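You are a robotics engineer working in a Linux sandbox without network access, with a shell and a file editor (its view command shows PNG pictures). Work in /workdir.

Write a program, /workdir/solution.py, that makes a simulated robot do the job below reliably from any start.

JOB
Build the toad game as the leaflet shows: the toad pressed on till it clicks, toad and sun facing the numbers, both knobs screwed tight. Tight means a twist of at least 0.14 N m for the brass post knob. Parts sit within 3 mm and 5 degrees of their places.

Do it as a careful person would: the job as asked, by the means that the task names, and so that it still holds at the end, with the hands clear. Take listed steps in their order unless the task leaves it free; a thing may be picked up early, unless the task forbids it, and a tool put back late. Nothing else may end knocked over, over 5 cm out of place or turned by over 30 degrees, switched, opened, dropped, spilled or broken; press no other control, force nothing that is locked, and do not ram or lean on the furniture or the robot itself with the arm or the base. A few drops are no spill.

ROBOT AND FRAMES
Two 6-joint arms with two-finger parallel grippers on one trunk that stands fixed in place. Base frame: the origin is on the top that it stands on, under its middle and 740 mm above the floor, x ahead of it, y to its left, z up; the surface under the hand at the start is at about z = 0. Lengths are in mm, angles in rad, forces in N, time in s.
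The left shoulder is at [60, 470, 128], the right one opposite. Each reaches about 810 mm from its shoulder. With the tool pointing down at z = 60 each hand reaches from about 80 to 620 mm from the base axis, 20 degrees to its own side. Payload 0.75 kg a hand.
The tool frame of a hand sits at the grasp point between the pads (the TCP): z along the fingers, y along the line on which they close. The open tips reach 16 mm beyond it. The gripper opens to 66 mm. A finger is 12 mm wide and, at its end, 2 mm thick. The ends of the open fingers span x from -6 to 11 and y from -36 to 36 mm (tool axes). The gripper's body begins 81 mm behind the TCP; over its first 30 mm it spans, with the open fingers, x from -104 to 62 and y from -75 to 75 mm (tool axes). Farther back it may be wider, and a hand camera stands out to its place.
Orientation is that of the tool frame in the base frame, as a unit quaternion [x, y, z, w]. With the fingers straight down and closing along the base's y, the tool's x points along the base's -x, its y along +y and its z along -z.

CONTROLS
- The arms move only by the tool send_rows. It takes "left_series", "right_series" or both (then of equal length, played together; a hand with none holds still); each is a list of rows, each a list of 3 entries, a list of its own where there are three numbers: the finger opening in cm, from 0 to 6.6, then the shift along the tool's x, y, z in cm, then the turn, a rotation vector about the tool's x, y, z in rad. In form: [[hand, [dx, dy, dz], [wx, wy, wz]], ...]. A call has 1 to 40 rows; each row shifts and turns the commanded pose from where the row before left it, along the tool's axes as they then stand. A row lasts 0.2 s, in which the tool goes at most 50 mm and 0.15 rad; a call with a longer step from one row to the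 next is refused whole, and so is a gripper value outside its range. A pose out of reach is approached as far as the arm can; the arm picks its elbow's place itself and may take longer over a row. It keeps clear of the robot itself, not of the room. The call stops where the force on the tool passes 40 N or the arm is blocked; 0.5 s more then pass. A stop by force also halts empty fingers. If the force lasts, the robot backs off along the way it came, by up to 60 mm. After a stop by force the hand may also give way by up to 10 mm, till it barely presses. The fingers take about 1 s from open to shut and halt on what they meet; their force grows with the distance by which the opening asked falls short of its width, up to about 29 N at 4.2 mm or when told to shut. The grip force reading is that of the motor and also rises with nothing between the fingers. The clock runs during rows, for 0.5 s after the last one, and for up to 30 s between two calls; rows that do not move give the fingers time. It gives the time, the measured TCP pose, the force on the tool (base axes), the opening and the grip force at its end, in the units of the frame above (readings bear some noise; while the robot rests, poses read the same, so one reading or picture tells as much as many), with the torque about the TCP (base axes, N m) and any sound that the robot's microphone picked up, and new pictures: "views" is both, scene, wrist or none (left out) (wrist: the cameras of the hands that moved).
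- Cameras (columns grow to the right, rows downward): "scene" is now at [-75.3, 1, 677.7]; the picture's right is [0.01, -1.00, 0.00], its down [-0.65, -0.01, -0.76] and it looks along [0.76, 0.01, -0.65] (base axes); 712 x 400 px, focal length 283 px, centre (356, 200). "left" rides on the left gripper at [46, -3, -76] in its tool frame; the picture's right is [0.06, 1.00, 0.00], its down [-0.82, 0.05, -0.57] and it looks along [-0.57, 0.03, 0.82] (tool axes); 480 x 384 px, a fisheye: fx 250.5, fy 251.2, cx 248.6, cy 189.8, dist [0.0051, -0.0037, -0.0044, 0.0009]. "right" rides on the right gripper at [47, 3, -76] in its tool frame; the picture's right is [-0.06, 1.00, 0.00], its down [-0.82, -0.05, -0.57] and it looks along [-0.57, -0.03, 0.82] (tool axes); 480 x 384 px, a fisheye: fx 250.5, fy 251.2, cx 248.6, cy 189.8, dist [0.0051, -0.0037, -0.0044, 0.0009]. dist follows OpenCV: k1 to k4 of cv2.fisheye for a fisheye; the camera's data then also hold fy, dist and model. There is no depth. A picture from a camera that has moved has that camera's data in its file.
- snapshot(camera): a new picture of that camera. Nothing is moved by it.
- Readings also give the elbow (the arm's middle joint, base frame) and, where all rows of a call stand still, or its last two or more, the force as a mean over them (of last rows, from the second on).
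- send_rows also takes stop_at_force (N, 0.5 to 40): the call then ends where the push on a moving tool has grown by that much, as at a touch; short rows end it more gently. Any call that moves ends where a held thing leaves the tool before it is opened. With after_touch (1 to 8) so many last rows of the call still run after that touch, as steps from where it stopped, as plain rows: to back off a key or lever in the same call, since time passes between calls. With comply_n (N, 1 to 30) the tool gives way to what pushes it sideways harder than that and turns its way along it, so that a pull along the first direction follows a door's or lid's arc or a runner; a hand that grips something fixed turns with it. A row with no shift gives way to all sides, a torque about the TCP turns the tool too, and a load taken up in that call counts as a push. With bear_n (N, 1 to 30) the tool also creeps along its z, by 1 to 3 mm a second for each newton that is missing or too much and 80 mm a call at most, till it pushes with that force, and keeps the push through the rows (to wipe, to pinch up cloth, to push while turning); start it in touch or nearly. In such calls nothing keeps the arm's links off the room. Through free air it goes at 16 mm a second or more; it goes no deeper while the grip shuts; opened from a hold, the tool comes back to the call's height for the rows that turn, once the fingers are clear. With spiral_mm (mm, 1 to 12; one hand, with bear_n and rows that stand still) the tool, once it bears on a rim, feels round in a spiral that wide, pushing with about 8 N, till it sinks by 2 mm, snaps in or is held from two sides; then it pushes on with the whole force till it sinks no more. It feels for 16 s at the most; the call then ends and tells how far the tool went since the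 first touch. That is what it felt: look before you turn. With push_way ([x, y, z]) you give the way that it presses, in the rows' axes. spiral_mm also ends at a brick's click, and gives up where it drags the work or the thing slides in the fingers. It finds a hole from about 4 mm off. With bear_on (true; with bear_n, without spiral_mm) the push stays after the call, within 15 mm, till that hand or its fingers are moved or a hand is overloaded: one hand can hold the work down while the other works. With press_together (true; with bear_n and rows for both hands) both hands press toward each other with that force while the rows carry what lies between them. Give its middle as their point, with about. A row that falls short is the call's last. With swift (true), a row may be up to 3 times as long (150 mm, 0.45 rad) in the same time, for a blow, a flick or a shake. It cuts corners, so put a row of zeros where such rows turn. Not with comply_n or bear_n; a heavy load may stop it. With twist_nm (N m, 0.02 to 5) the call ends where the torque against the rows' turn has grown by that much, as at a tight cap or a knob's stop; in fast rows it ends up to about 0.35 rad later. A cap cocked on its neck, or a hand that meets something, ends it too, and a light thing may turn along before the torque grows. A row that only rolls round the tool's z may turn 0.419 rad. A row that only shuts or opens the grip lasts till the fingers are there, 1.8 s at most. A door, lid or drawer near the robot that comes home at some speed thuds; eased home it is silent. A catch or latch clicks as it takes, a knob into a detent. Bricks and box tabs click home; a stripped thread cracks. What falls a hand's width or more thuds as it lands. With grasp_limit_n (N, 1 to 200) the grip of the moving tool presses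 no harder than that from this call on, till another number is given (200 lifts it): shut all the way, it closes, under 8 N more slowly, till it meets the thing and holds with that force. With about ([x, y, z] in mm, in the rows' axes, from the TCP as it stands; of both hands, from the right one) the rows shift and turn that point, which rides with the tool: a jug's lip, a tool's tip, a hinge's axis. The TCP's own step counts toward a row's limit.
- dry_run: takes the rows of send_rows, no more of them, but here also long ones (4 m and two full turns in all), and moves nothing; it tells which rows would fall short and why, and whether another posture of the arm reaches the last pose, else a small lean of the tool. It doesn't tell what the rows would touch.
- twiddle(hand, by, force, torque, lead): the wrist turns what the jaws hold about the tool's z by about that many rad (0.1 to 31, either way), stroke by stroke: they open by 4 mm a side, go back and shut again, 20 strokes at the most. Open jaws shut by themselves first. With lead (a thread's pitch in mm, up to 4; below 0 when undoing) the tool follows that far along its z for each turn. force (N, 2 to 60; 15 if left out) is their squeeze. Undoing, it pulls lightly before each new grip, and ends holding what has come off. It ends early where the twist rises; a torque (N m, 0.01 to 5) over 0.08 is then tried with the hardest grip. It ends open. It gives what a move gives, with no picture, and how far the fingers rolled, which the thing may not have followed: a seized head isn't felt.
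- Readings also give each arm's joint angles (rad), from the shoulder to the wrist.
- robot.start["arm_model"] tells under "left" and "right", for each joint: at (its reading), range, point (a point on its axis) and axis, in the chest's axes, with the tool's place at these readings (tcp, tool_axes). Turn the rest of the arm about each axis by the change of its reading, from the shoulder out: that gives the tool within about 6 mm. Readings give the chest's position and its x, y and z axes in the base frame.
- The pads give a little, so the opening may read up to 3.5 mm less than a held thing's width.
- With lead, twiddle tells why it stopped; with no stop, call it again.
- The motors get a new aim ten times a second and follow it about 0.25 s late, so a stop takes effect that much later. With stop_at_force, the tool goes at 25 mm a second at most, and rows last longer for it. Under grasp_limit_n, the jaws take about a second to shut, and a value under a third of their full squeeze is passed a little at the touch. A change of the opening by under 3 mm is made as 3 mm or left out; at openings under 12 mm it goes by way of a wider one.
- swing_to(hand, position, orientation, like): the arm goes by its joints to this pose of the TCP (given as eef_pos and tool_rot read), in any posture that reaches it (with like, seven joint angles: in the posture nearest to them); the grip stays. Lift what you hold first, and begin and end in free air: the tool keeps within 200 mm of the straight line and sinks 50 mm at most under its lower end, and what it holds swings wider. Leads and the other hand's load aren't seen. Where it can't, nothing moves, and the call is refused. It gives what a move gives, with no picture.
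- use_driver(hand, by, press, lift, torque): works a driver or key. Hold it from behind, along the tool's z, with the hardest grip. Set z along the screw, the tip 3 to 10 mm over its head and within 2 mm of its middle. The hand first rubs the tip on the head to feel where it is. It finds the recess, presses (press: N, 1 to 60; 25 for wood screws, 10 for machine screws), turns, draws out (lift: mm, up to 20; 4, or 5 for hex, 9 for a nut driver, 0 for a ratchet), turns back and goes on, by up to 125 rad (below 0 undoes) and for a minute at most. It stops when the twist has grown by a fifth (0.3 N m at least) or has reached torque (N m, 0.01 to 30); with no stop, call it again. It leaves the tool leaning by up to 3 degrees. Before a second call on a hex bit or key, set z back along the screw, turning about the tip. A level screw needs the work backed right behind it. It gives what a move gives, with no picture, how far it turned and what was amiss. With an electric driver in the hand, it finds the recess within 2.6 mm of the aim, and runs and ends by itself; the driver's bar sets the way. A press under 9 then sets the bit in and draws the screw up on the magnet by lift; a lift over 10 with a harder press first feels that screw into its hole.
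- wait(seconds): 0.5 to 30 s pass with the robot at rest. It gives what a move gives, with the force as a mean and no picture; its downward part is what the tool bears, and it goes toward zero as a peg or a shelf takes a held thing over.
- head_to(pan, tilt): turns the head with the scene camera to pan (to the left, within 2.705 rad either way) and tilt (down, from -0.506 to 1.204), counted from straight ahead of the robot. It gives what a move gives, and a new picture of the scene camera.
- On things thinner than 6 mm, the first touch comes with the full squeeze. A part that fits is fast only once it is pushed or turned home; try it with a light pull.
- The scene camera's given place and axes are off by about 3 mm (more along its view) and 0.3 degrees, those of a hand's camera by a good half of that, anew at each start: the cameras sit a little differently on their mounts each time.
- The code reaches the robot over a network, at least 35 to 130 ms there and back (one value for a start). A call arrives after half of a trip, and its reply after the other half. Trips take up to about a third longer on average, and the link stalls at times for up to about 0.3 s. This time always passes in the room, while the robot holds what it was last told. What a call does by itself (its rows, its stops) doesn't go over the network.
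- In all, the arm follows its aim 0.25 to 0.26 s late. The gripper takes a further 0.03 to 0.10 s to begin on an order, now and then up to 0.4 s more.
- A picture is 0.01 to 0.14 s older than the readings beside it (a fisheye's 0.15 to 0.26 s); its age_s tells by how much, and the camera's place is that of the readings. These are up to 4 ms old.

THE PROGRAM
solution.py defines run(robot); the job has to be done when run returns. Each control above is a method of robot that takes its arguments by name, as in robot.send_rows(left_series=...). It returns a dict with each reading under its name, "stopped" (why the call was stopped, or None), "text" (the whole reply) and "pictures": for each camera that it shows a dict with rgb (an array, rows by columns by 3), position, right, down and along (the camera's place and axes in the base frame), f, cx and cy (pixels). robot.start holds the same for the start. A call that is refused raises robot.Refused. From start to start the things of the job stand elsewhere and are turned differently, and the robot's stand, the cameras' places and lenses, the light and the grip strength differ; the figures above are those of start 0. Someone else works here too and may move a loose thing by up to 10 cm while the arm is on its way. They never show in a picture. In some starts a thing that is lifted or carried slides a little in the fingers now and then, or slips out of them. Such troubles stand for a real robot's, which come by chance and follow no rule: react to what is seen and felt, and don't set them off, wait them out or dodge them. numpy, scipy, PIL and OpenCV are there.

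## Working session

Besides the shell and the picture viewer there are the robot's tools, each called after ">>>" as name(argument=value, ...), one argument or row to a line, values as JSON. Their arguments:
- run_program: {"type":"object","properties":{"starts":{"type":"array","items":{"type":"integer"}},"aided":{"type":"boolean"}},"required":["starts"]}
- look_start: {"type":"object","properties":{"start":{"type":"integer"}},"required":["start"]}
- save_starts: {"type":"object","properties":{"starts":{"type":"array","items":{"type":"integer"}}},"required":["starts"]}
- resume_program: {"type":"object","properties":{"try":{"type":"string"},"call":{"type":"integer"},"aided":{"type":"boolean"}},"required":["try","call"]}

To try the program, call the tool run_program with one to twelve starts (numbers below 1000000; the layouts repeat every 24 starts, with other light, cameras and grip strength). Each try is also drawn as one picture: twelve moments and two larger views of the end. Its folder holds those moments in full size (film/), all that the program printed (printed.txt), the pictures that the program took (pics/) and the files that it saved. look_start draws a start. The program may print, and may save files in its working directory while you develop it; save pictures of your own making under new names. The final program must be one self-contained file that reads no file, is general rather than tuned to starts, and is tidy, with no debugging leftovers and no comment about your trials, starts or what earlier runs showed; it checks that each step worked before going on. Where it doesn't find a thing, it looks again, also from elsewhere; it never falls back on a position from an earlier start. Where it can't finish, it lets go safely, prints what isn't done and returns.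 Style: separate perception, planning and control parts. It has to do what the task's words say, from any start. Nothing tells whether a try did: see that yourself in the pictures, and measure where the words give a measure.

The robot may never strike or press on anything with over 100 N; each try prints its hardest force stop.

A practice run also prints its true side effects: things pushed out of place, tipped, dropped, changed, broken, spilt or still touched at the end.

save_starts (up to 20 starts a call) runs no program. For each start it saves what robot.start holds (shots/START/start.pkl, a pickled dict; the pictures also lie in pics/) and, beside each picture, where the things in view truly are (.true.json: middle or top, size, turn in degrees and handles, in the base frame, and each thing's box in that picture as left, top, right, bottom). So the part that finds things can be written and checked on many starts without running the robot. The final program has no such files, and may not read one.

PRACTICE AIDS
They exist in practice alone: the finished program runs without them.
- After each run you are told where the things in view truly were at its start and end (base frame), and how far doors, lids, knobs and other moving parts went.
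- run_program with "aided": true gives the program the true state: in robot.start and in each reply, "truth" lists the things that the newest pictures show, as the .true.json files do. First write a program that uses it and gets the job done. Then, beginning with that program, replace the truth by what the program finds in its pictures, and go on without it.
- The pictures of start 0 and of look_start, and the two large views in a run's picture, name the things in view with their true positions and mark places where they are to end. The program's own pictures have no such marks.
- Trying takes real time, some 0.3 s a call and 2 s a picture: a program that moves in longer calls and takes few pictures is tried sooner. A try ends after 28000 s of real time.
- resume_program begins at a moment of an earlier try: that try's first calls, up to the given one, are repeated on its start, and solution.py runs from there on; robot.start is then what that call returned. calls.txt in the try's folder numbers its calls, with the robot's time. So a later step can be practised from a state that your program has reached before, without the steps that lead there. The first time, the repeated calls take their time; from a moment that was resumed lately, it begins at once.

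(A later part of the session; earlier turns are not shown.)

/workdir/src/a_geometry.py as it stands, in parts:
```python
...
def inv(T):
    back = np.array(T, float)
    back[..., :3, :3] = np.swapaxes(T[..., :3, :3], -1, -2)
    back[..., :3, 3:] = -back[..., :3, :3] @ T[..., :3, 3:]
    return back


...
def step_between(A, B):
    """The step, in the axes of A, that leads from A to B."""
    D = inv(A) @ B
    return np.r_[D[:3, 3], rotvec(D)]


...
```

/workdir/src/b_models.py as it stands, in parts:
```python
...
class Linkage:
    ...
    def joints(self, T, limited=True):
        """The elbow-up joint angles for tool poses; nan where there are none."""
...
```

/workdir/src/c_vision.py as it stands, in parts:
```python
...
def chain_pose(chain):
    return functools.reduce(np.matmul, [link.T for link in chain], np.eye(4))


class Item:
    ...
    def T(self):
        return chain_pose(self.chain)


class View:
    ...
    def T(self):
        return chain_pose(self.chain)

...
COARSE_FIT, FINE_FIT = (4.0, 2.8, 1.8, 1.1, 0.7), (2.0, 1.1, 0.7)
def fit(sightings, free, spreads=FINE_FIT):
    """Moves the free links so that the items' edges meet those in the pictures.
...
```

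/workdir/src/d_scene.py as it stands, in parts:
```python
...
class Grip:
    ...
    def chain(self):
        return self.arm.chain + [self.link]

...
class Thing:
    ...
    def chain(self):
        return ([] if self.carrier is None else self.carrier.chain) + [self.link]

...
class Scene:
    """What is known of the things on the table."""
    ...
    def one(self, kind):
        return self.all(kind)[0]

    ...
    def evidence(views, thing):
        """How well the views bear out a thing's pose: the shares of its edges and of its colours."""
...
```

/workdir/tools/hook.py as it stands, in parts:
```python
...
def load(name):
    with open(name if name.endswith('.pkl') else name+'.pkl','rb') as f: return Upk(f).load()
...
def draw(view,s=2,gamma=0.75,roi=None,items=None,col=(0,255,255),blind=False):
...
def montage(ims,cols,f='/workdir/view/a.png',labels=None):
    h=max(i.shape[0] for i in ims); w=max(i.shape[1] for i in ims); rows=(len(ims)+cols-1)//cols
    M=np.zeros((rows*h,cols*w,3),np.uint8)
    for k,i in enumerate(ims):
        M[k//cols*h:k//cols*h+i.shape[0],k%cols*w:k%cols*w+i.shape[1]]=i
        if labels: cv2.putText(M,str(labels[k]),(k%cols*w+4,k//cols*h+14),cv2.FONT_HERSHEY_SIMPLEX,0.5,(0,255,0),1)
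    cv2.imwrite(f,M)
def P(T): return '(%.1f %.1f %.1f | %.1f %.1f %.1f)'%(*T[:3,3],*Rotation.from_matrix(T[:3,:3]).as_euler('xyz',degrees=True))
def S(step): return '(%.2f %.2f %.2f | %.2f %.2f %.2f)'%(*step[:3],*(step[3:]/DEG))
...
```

```bash
cd /workdir; cat runs/026_start0/log.txt | cut -c1-170 | tail -n +8
```

```text
[467 692 35] ROUTE bridge left fit 1.5 pad[-1  0 33] lean22 w11 (476.7 83.6 66.4 | -0.0 -0.4 -89.8) None
[470 698 43] sight bridge True [0.8  0.69] (476.1 82.1 93.0 | 1.0 -1.6 -89.2)
[476 704 55] sight bridge True [0.76 0.63] (477.2 81.2 94.5 | 2.5 0.8 -89.1)
[476 704 55] observed 3 x 2.6..2.7 y -1.0..-0.6 z 27.4..29.0 (0.34 0.10 0.68 | 2.79 -2.12 0.75)
[482 711 66] watch x -0.2..-0.2 y -0.5..-0.3 z 11.7..11.9 | x -0.6..-0.5 y -0.7..-0.4 z 11.8..12.1 [0.73 0.66]
[483 713 69] lowered (-0.50 -0.46 1.56 | 0.10 0.10 0.09) [ 1.9 -0.9  1.9]
[487 716 74] watch x 0.2..0.2 y 0.4..0.5 z 0.3..0.4 | x 0.7..0.7 y 0.4..0.5 z -1.1..0.3 [0.69 0.64]
[488 718 78] lowered (1.47 -0.12 -2.47 | 0.43 0.25 0.03) [-7.7  6.3 -0.3]
[494 722 85] watch x 0.7..0.7 y 0.5..0.6 z 0.2..0.5 | x -0.0..0.0 y -0.2..0.1 z -0.0..0.2 [0.75 0.69]
[494 722 85] INSERTED bridge x -0.0..0.0 y -0.2..0.1 z -0.0..0.2
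[494 722 85] CHECKPOINT
[494 722 85] ROUTE sun board left fit 1.5 pad[ 0  0 94] lean15 w6 (334.1 11.2 66.0 | -0.0 -0.0 90.9) None
[498 728 90] sight sun board True [0.94 0.8 ] (355.6 320.1 5.0 | -0.0 0.0 83.3)
[501 731 94] sight sun board True [0.94 0.84] (355.7 320.0 5.0 | -0.0 0.0 83.4)
[505 735 98] fingers 0 [5.0]
[508 738 101] sight sun board True [0.91 0.71] (356.2 320.6 31.9 | -0.6 0.1 83.6)
[508 738 102] ROUTE sun board left fit 1.4 pad[ 1  0 98] lean15 w5 (334.1 11.2 66.0 | 0.0 0.0 90.9) None
[512 748 112] sight sun board True [0.92 0.73] (332.9 11.7 114.7 | -0.5 -0.9 90.8)
[518 758 127] sight sun board True [0.79 0.83] (331.6 12.2 116.1 | 0.0 -0.8 90.8)
[518 758 127] observed 3 x -0.3..-0.3 y 1.9..2.1 z 48.4..51.7 (0.04 -0.09 -0.11 | 0.16 -0.04 -0.33)
[525 765 138] watch x -0.1..-0.1 y -0.2..0.0 z 44.0..44.2 | x -0.4..-0.4 y -1.4..-1.3 z 45.6..46.5 [0.67 0.82]
[532 771 147] watch x -0.4..-0.4 y 0.2..0.4 z 42.6..42.8 | x -0.5..-0.5 y 0.2..0.4 z 44.1..44.9 [0.65 0.83]
[533 774 150] lowered (0.66 0.21 -2.74 | 0.22 -0.03 -0.08) [ 5.8 -8.4  1.9]
[537 776 156] watch x 0.1..0.1 y -0.4..0.2 z 35.8..35.9 | x 0.3..0.3 y -0.1..0.2 z 35.8..36.2 [0.66 0.83]
[538 779 159] lowered (0.65 -0.05 -2.17 | 0.23 -0.04 -0.08) [ 1.   0.1 11. ]
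[544 784 168] watch x -0.0..0.0 y -0.7..-0.1 z -0.3..-0.1 | x -0.2..-0.2 y -0.2..0.3 z -0.7..-0.4 [0.84 0.84]
[544 784 168] INSERTED sun board x -0.2..-0.2 y -0.2..0.3 z -0.7..-0.4
[544 784 168] CHECKPOINT
[544 784 169] ROUTE side board left hand over 10.0 pad[76  0 28] lean30 w6 (399.6 -90.6 174.8 | -20.8 -0.4 85.5) pad[ 0  0 42] lean15 w6
[548 791 175] sight side board True [0.93 0.87] (401.5 315.6 5.0 | -0.0 0.0 83.3)
[551 793 178] sight side board True [0.94 0.89] (401.2 316.3 5.0 | 0.0 0.0 82.9)
[553 796 181] fingers 0 [4.8]
[556 799 185] sight side board True [0.93 1.  ] (401.1 315.4 31.3 | -0.5 0.2 82.9)
[556 799 185] ROUTE side board left hand over 8.7 pad[77  0 27] lean30 w5 (399.6 -90.6 174.8 | -20.8 -0.4 85.5) pad[ 0  0 42] lean15 w6
[562 816 208] sight side board True [0.85 0.82] (397.1 -89.9 175.1 | -21.3 -1.0 86.0)
[565 818 212] sight side board True [0.89 0.78] (396.8 -89.2 175.1 | -21.4 -0.8 85.6)
[569 823 217] fingers 0 [5.0]
[572 827 221] ROUTE side board right fit 0.8 pad[-1  0 40] lean15 w5 (434.2 -108.0 66.0 | -0.0 -0.0 0.4) None
[576 838 235] sight side board True [0.88 0.59] (434.1 -106.8 124.2 | 0.9 -1.1 0.1)
[583 847 251] sight side board True [0.78 0.85] (433.6 -106.8 123.7 | 0.4 0.6 0.5)
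[583 847 251] observed 3 x -0.5..-0.5 y 0.2..0.8 z 56.7..58.7 (0.12 -0.06 -1.36 | -0.22 -0.15 -0.03)
[590 854 262] watch x -0.4..-0.4 y -0.2..0.5 z 43.2..43.8 | x 1.1..1.2 y 0.8..1.6 z 44.5..44.8 [0.73 0.83]
[596 859 270] watch x 0.1..0.1 y 0.2..0.6 z 42.6..42.6 | x 1.0..1.0 y 0.8..1.2 z 42.2..42.5 [0.73 0.83]
[603 865 281] watch x 0.1..0.2 y -0.6..0.1 z 42.0..42.5 | x 0.8..0.8 y 1.3..1.7 z 42.3..42.9 [0.73 0.83]
[604 869 286] lowered (2.11 -1.74 -6.46 | 0.89 0.52 -0.39) [4.3 5.8 6.8]
[608 871 293] watch x 0.8..0.9 y 1.4..3.3 z 39.0..40.8 | x 1.7..1.7 y 2.3..3.6 z 39.5..40.4 [0.74 0.84]
[616 878 305] watch x -0.2..-0.2 y 0.8..1.2 z 41.7..41.9 | x 0.6..0.6 y 1.4..1.8 z 41.7..42.1 [0.76 0.83]
[623 883 315] watch x 0.2..0.2 y 0.0..0.0 z 41.9..42.0 | x 0.9..0.9 y 0.7..0.7 z 41.7..41.9 [0.74 0.83]
[624 886 318] lowered (2.15 -0.35 -5.90 | 0.63 0.43 0.05) [3.2 3.3 1.6]
[628 889 325] watch x 0.8..0.8 y 0.6..1.0 z 38.6..40.0 | x 1.3..1.3 y 1.4..1.9 z 40.1..40.4 [0.75 0.82]
[636 895 337] watch x 1.0..1.0 y -0.7..0.1 z 42.1..42.5 | x 2.7..2.7 y 0.5..1.0 z 42.9..43.2 [0.73 0.82]
[641 899 345] watch x 1.0..1.0 y -0.6..0.2 z 42.8..43.2 | x 2.0..2.1 y 0.1..1.0 z 43.3..43.6 [0.76 0.83]
[647 905 356] watch x 1.3..1.4 y -0.0..0.5 z 43.1..43.6 | x 2.2..2.2 y 0.9..1.4 z 42.1..42.6 [0.72 0.82]
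[648 908 361] lowered (3.07 -0.38 -5.93 | 0.63 0.52 0.39) [5.  6.5 5.4]
[652 910 368] watch x 2.6..2.6 y 0.7..1.3 z 38.7..40.5 | x 3.1..3.1 y 1.0..2.1 z 38.8..39.9 [0.79 0.85]
[658 915 378] watch x -0.4..-0.4 y -0.1..0.5 z 43.2..43.7 | x 0.9..0.9 y 0.5..0.9 z 43.6..44.7 [0.79 0.84]
[665 921 388] watch x -0.3..-0.3 y -0.3..0.4 z 42.9..42.9 | x 1.1..1.2 y 0.7..1.3 z 43.4..43.5 [0.78 0.83]
[672 928 400] watch x -1.0..-1.0 y 0.3..0.3 z 43.7..44.2 | x 0.5..0.5 y 1.3..1.3 z 45.2..45.6 [0.77 0.82]
[673 931 405] lowered (0.98 1.26 -2.49 | 0.11 0.26 0.22) [1.2 1.6 2.7]
[677 934 413] watch x -0.5..-0.5 y -1.4..-0.8 z 35.3..36.1 | x 0.7..0.7 y -0.6..-0.4 z 33.6..34.8 [0.73 0.83]
[678 936 420] lowered (1.06 0.43 -2.34 | -0.03 0.28 0.10) [0.8 1.4 4.2]
[684 941 428] watch x 0.5..0.5 y -0.6..-0.3 z -0.4..0.5 | x 1.1..1.1 y -0.5..-0.3 z 0.3..0.4 [0.9  0.94]
[684 941 428] INSERTED side board x 1.1..1.1 y -0.5..-0.3 z 0.3..0.4
[684 941 428] CHECKPOINT
[684 941 428] ROUTE side board left fit 0.6 pad[ 0  0 42] lean0 w6 (431.6 137.3 66.0 | -0.0 -0.0 -179.3) None
[688 948 434] sight side board True [0.93 0.97] (447.0 310.3 5.0 | 0.0 0.0 83.4)
[691 950 437] sight side board True [0.93 0.97] (446.9 309.5 5.0 | 0.0 0.0 83.3)
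[693 953 440] fingers 0 [5.2]
[696 956 445] sight side board True [0.94 0.96] (446.3 309.6 29.0 | -0.3 -0.4 83.3)
[696 956 445] ROUTE side board left fit 0.6 pad[ 1  0 43] lean0 w5 (431.6 137.3 66.0 | 0.0 0.0 -179.3) None
[700 968 463] sight side board True [0.79 0.71] (429.0 137.8 119.1 | -0.1 -3.0 -178.8)
[707 979 484] sight side board True [0.79 0.9 ] (430.9 137.4 122.7 | -1.0 0.8 -178.9)
[707 979 484] observed 3 x 0.1..0.1 y -2.7..-1.4 z 55.4..58.0 (-0.84 0.07 0.26 | 0.78 0.14 -0.17)
[714 986 497] watch x -0.5..-0.5 y 0.1..0.3 z 42.8..43.4 | x -0.7..-0.6 y -0.9..-0.1 z 43.3..44.2 [0.73 0.88]
[721 992 508] watch x -0.9..-0.8 y 0.5..2.3 z 44.6..45.2 | x -1.1..-1.0 y 0.6..2.4 z 45.2..46.0 [0.65 0.88]
[728 999 520] watch x 0.5..0.5 y -0.9..-0.9 z 42.4..43.1 | x 0.1..0.1 y -0.5..-0.4 z 42.6..43.2 [0.72 0.88]
[729 1002 525] lowered (1.38 -0.43 0.09 | -0.17 0.17 -0.30) [ 3.2 -2.1  5.2]
[733 1004 532] watch x -1.5..-1.5 y -0.8..0.2 z 32.6..33.2 | x 1.7..2.4 y 0.3..0.9 z 25.1..41.2 [0.73 0.89]
[741 1012 545] watch x 1.4..1.5 y 1.0..1.3 z 41.3..42.2 | x 1.2..1.2 y 1.1..1.3 z 41.1..41.8 [0.8  0.86]
[746 1016 553] watch x 0.0..0.0 y 0.3..0.3 z 42.3..43.4 | x -0.4..-0.4 y -0.8..-0.3 z 43.3..43.3 [0.66 0.88]
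[747 1019 559] lowered (0.54 -0.61 -0.39 | 0.15 0.13 0.18) [ 0.2 -1.3  3. ]
[751 1021 568] watch x -0.6..-0.6 y -1.0..-0.5 z 33.2..33.7 | x -0.1..0.0 y -0.5..1.2 z 32.1..32.2 [0.73 0.86]
[752 1024 575] lowered (0.26 0.09 -2.73 | -0.03 0.01 0.23) [ 0.7 -0.1 11.1]
[758 1029 584] watch x -0.1..-0.0 y -0.3..0.5 z 0.2..0.3 | x -0.6..-0.6 y 0.1..0.6 z -0.9..-0.0 [0.9  0.93]
[758 1029 584] INSERTED side board x -0.6..-0.6 y 0.1..0.6 z -0.9..-0.0
[758 1029 584] CHECKPOINT
```

```bash
cd /workdir; cat > tools/t23.py <<'E'
exec(open('/workdir/tools/mv.py').read())
import glob
R='/workdir/runs/026_start0/'; J=load(R+'c684'); cabT=J.scene.one('cabinet').T
ns=sorted(int(f[-7:-4]) for f in glob.glob(R+'v*.pkl')); ref={}
for n in [n for n in ns if 575<n<680]:
    v=load(R+'v%d'%n); side='L' if v.chain[0].T[1,3]>0 else 'R'; arm=J.arms[side=='R']
    cab=[i for i in v.items if getattr(i,'kind','')=='cabinet'][0]; th=[i for i in v.items if isinstance(i,Thing) and i.held][0]
    fixed=[i for i in v.items if isinstance(i,Thing) and not i.held and cab.link in i.chain and i.kind!='divider']
    d=v.chain[-2]; d.home=d.T.copy(); fit([(v,i) for i in fixed],{d:(5,1)},COARSE_FIT[1:])
    read=chain_pose([l for k,l in enumerate(v.chain[:-2]) if k%2==0 or k==12]); q=arm.linkage.joints(read,False)
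    if side=='R':
        seen=cabT@inv(cab.T)@chain_pose(v.chain[:-1]); qs=arm.linkage.joints(seen,False); ref.setdefault('R',(read,seen,q,qs)); r=ref['R']
        print(n,'R read',(read[:3,3]-r[0][:3,3]).round(1),'seen',(seen[:3,3]-r[1][:3,3]).round(1),'dq',((q-r[2])*1e3).round(1),'err',((qs-q-r[3]+r[2])*1e3).round(1))
E
python3 tools/t23.py
```

```text
576 R read [0. 0. 0.] seen [0. 0. 0.] dq [0. 0. 0. 0. 0. 0.] err [0. 0. 0. 0. 0. 0.]
590 R read [  0.5   0.5 -12.7] seen [  0.1   0.9 -12.8] dq [  3.2   3.4  38.6 -11.3 -44.    4.9] err [ 1.9 -0.3  0.9 -2.  -0.4  2.2]
596 R read [  0.4   0.1 -15. ] seen [  0.2   0.3 -15.1] dq [  1.9   2.1  48.   -9.1 -53.3   7.9] err [ 1.2 -0.5  1.2 -1.5 -0.4  1.5]
603 R read [  0.1   0.7 -14.8] seen [  0.2   1.  -14.6] dq [  4.5   3.5  45.4 -12.8 -51.   15.2] err [ 1.2  0.6 -1.3 -2.2  1.2 -0.1]
608 R read [  1.    1.6 -17.3] seen [  0.9   2.  -17.5] dq [  1.8  -4.2  67.9  -7.8 -84.2   5.5] err [ 1.7 -0.6  1.6 -2.4 -1.7  0.6]
616 R read [ -0.3   0.4 -15.3] seen [ -0.4   0.6 -15.4] dq [  5.9 -11.2  73.5 -17.8 -81.8  16.6] err [ 1.5 -1.5  2.9 -2.8 -2.2  1.5]
623 R read [  0.1  -0.1 -15.4] seen [ -0.3  -0.  -15.3] dq [  6.9  -5.7  64.6 -23.5 -70.   18.5] err [ 1.7 -3.   5.  -2.5 -3.6  2.9]
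628 R read [  0.8   0.  -17.7] seen [  0.6   0.3 -17.8] dq [  6.1 -11.9  84.1 -25.3 -96.   25.8] err [ 1.6 -1.2  2.3 -2.2 -1.9  2.1]
636 R read [  2.1  -0.3 -14.6] seen [  1.8  -0.1 -14.9] dq [  9.2  -0.5  55.7 -38.3 -64.5  30.3] err [ 1.7 -1.3  3.2 -2.3 -2.3  2.6]
641 R read [  1.4  -0.3 -14.2] seen [  1.2  -0.1 -14.1] dq [ 11.9  -0.9  55.1 -42.7 -60.9  24.9] err [ 1.6 -1.2  1.9 -2.2 -1.3  1.8]
647 R read [  1.4   0.3 -15.3] seen [  1.2   0.6 -15. ] dq [ 14.5  -1.   60.3 -48.6 -68.1  32.5] err [ 1.5 -0.4 -0.4 -1.5  1.   0.8]
652 R read [  2.3   0.2 -18. ] seen [  2.1   0.5 -18. ] dq [ 13.6  -8.3  83.  -51.9 -97.7  46.3] err [ 1.6 -1.1  2.  -1.8 -1.6  1.6]
658 R read [ -0.3  -0.1 -13.5] seen [ -0.6   0.2 -13.5] dq [ 23.8 -16.4  83.3 -70.2 -86.4  53.7] err [ 1.8 -0.7  1.4 -1.8 -0.4  1.8]
665 R read [  0.2   0.  -14.3] seen [  0.    0.4 -14.2] dq [ 21.6 -14.2  81.8 -65.3 -87.2  45.6] err [ 1.7  0.1 -0.4 -1.8  1.   1.3]
672 R read [ -0.6   0.3 -12.4] seen [ -0.9   0.8 -12.3] dq [ 24.4 -16.6  79.7 -68.9 -83.1  51.8] err [ 2.6 -0.2  0.4 -3.4  0.7  2. ]
677 R read [ -0.8  -1.2 -23.4] seen [ -0.7  -0.9 -22.7] dq [  24.5  -15.3  115.3  -76.4 -117.3   65.1] err [ 0.8 -1.5  0.1 -0.5  0.3 -1.5]
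```

```bash
cd /workdir; cat > tools/t24.py <<'E'
exec(open('/workdir/tools/mv.py').read())
import glob
R='/workdir/runs/026_start0/'
ns=sorted(int(f[-7:-4]) for f in glob.glob(R+'v*.pkl')); ref=None; ims=[]
for n in [n for n in ns if 575<n<680]:
    v=load(R+'v%d'%n); side='L' if v.chain[0].T[1,3]>0 else 'R'
    cab=[i for i in v.items if getattr(i,'kind','')=='cabinet'][0]; th=[i for i in v.items if isinstance(i,Thing) and i.held][0]
    ref=th.in_hand if ref is None else ref
    if side=='R': print(n,S(step_between(ref,th.in_hand)),P(inv(cab.T)@th.T),P(inv(cab.T)@th.carrier.arm.T),np.round(Scene.evidence([v],th),2),P(cab.T))
    if n in (589,590,671,672): ims.append(draw(v,2,items=[th,cab],col=(255,255,0))[:560])
montage(ims,2)
E
python3 tools/t24.py
```

```text
576 (0.00 -0.00 0.00 | 0.00 0.00 0.00) (-121.5 -0.4 123.2 | 0.2 0.5 -90.3) (-121.7 4.9 168.7 | -179.6 -14.2 -90.6) [0.84 0.66] (432.6 14.7 -0.0 | 0.0 -0.0 90.7)
590 (-0.04 0.13 0.24 | -0.08 -0.12 0.14) (-120.8 -1.1 110.6 | -0.2 -0.1 -89.7) (-120.9 4.6 155.9 | -180.0 -14.8 -90.1) [0.77 0.71] (433.1 14.8 -0.0 | 0.0 -0.0 90.8)
596 (-0.04 0.18 0.27 | -0.04 -0.14 0.17) (-121.0 -1.0 108.3 | -0.0 -0.1 -89.8) (-121.3 4.6 153.6 | -179.8 -14.7 -90.3) [0.78 0.71] (433.3 15.1 -0.0 | 0.0 -0.0 90.8)
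603 (-0.04 0.18 0.27 | -0.04 -0.14 0.17) (-120.2 -1.1 108.7 | -0.1 -0.3 -90.0) (-120.4 4.7 154.0 | -179.9 -14.9 -90.4) [0.78 0.73] (433.1 15.0 -0.0 | 0.0 -0.0 90.6)
608 (-0.66 -0.01 0.06 | -0.17 0.85 -0.02) (-119.1 -1.6 105.9 | 0.6 0.3 -89.5) (-119.8 4.0 151.3 | -179.0 -15.3 -90.0) [0.78 0.7 ] (433.3 15.2 -0.0 | 0.0 -0.0 90.6)
616 (-0.63 0.07 -0.05 | -0.07 0.86 0.03) (-120.3 -0.5 107.9 | 0.4 -0.1 -89.8) (-120.9 5.4 153.4 | -179.3 -15.7 -90.3) [0.79 0.7 ] (433.5 15.1 -0.0 | 0.0 -0.0 90.6)
623 (-0.63 0.07 -0.05 | -0.07 0.86 0.03) (-121.3 -0.9 107.8 | -0.1 -0.0 -90.0) (-121.4 4.9 153.3 | -179.8 -15.7 -90.3) [0.78 0.7 ] (433.3 15.1 -0.0 | 0.0 -0.0 90.7)
628 (-1.25 0.70 0.56 | 0.66 1.52 0.40) (-120.1 -1.3 106.0 | 1.2 0.1 -89.8) (-121.3 4.3 150.8 | -179.2 -16.1 -90.6) [0.82 0.69] (433.4 15.2 -0.0 | 0.0 -0.0 90.7)
636 (-1.27 0.76 0.43 | 0.70 1.61 0.42) (-121.2 -2.7 109.0 | 0.2 0.2 -90.1) (-121.6 2.9 154.0 | 179.7 -16.2 -90.7) [0.81 0.7 ] (433.5 15.3 -0.0 | 0.0 -0.0 90.8)
641 (-1.30 0.78 0.34 | 0.76 1.75 0.43) (-121.4 -2.0 109.4 | -0.1 0.2 -89.7) (-121.6 3.7 154.5 | 179.4 -16.3 -90.1) [0.84 0.71] (433.6 15.2 -0.0 | 0.0 -0.0 90.8)
647 (-1.30 0.78 0.34 | 0.76 1.75 0.43) (-120.8 -2.4 108.2 | -0.1 -0.1 -89.8) (-120.9 3.5 153.2 | 179.3 -16.6 -90.3) [0.84 0.69] (433.4 15.1 -0.0 | 0.0 -0.0 90.8)
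652 (-1.93 0.75 0.28 | 0.80 2.80 0.39) (-120.4 -3.0 105.5 | 0.7 0.3 -90.3) (-121.0 2.8 150.6 | -179.9 -17.3 -90.9) [0.84 0.75] (433.4 15.2 -0.0 | 0.0 -0.0 90.8)
658 (-2.05 0.79 0.34 | 0.86 2.93 0.41) (-121.2 -0.9 110.3 | -0.0 -0.2 -90.1) (-121.3 5.3 155.2 | 179.3 -17.9 -90.5) [0.89 0.72] (433.3 15.1 -0.0 | 0.0 -0.0 90.8)
665 (-2.09 0.81 0.31 | 0.91 2.99 0.43) (-121.0 -1.1 109.4 | 0.1 0.1 -89.8) (-121.2 4.9 154.4 | 179.3 -17.7 -90.2) [0.9  0.71] (433.2 15.1 -0.0 | 0.0 -0.0 90.8)
672 (-107.65 1.70 -49.16 | 121.25 121.61 13.00) (-119.8 102.0 56.6 | 165.2 0.3 -0.2) (-120.9 5.5 156.8 | 179.3 -18.0 -90.4) [0. 0.] (433.0 15.0 -0.0 | 0.0 -0.0 90.8)
677 (-107.35 1.72 -50.15 | 120.87 121.61 13.84) (-121.8 101.5 44.3 | 164.5 0.2 -0.0) (-122.7 5.7 145.8 | 179.1 -18.1 -90.4) [0. 0.] (433.1 15.4 -0.0 | 0.0 -0.0 90.7)
```

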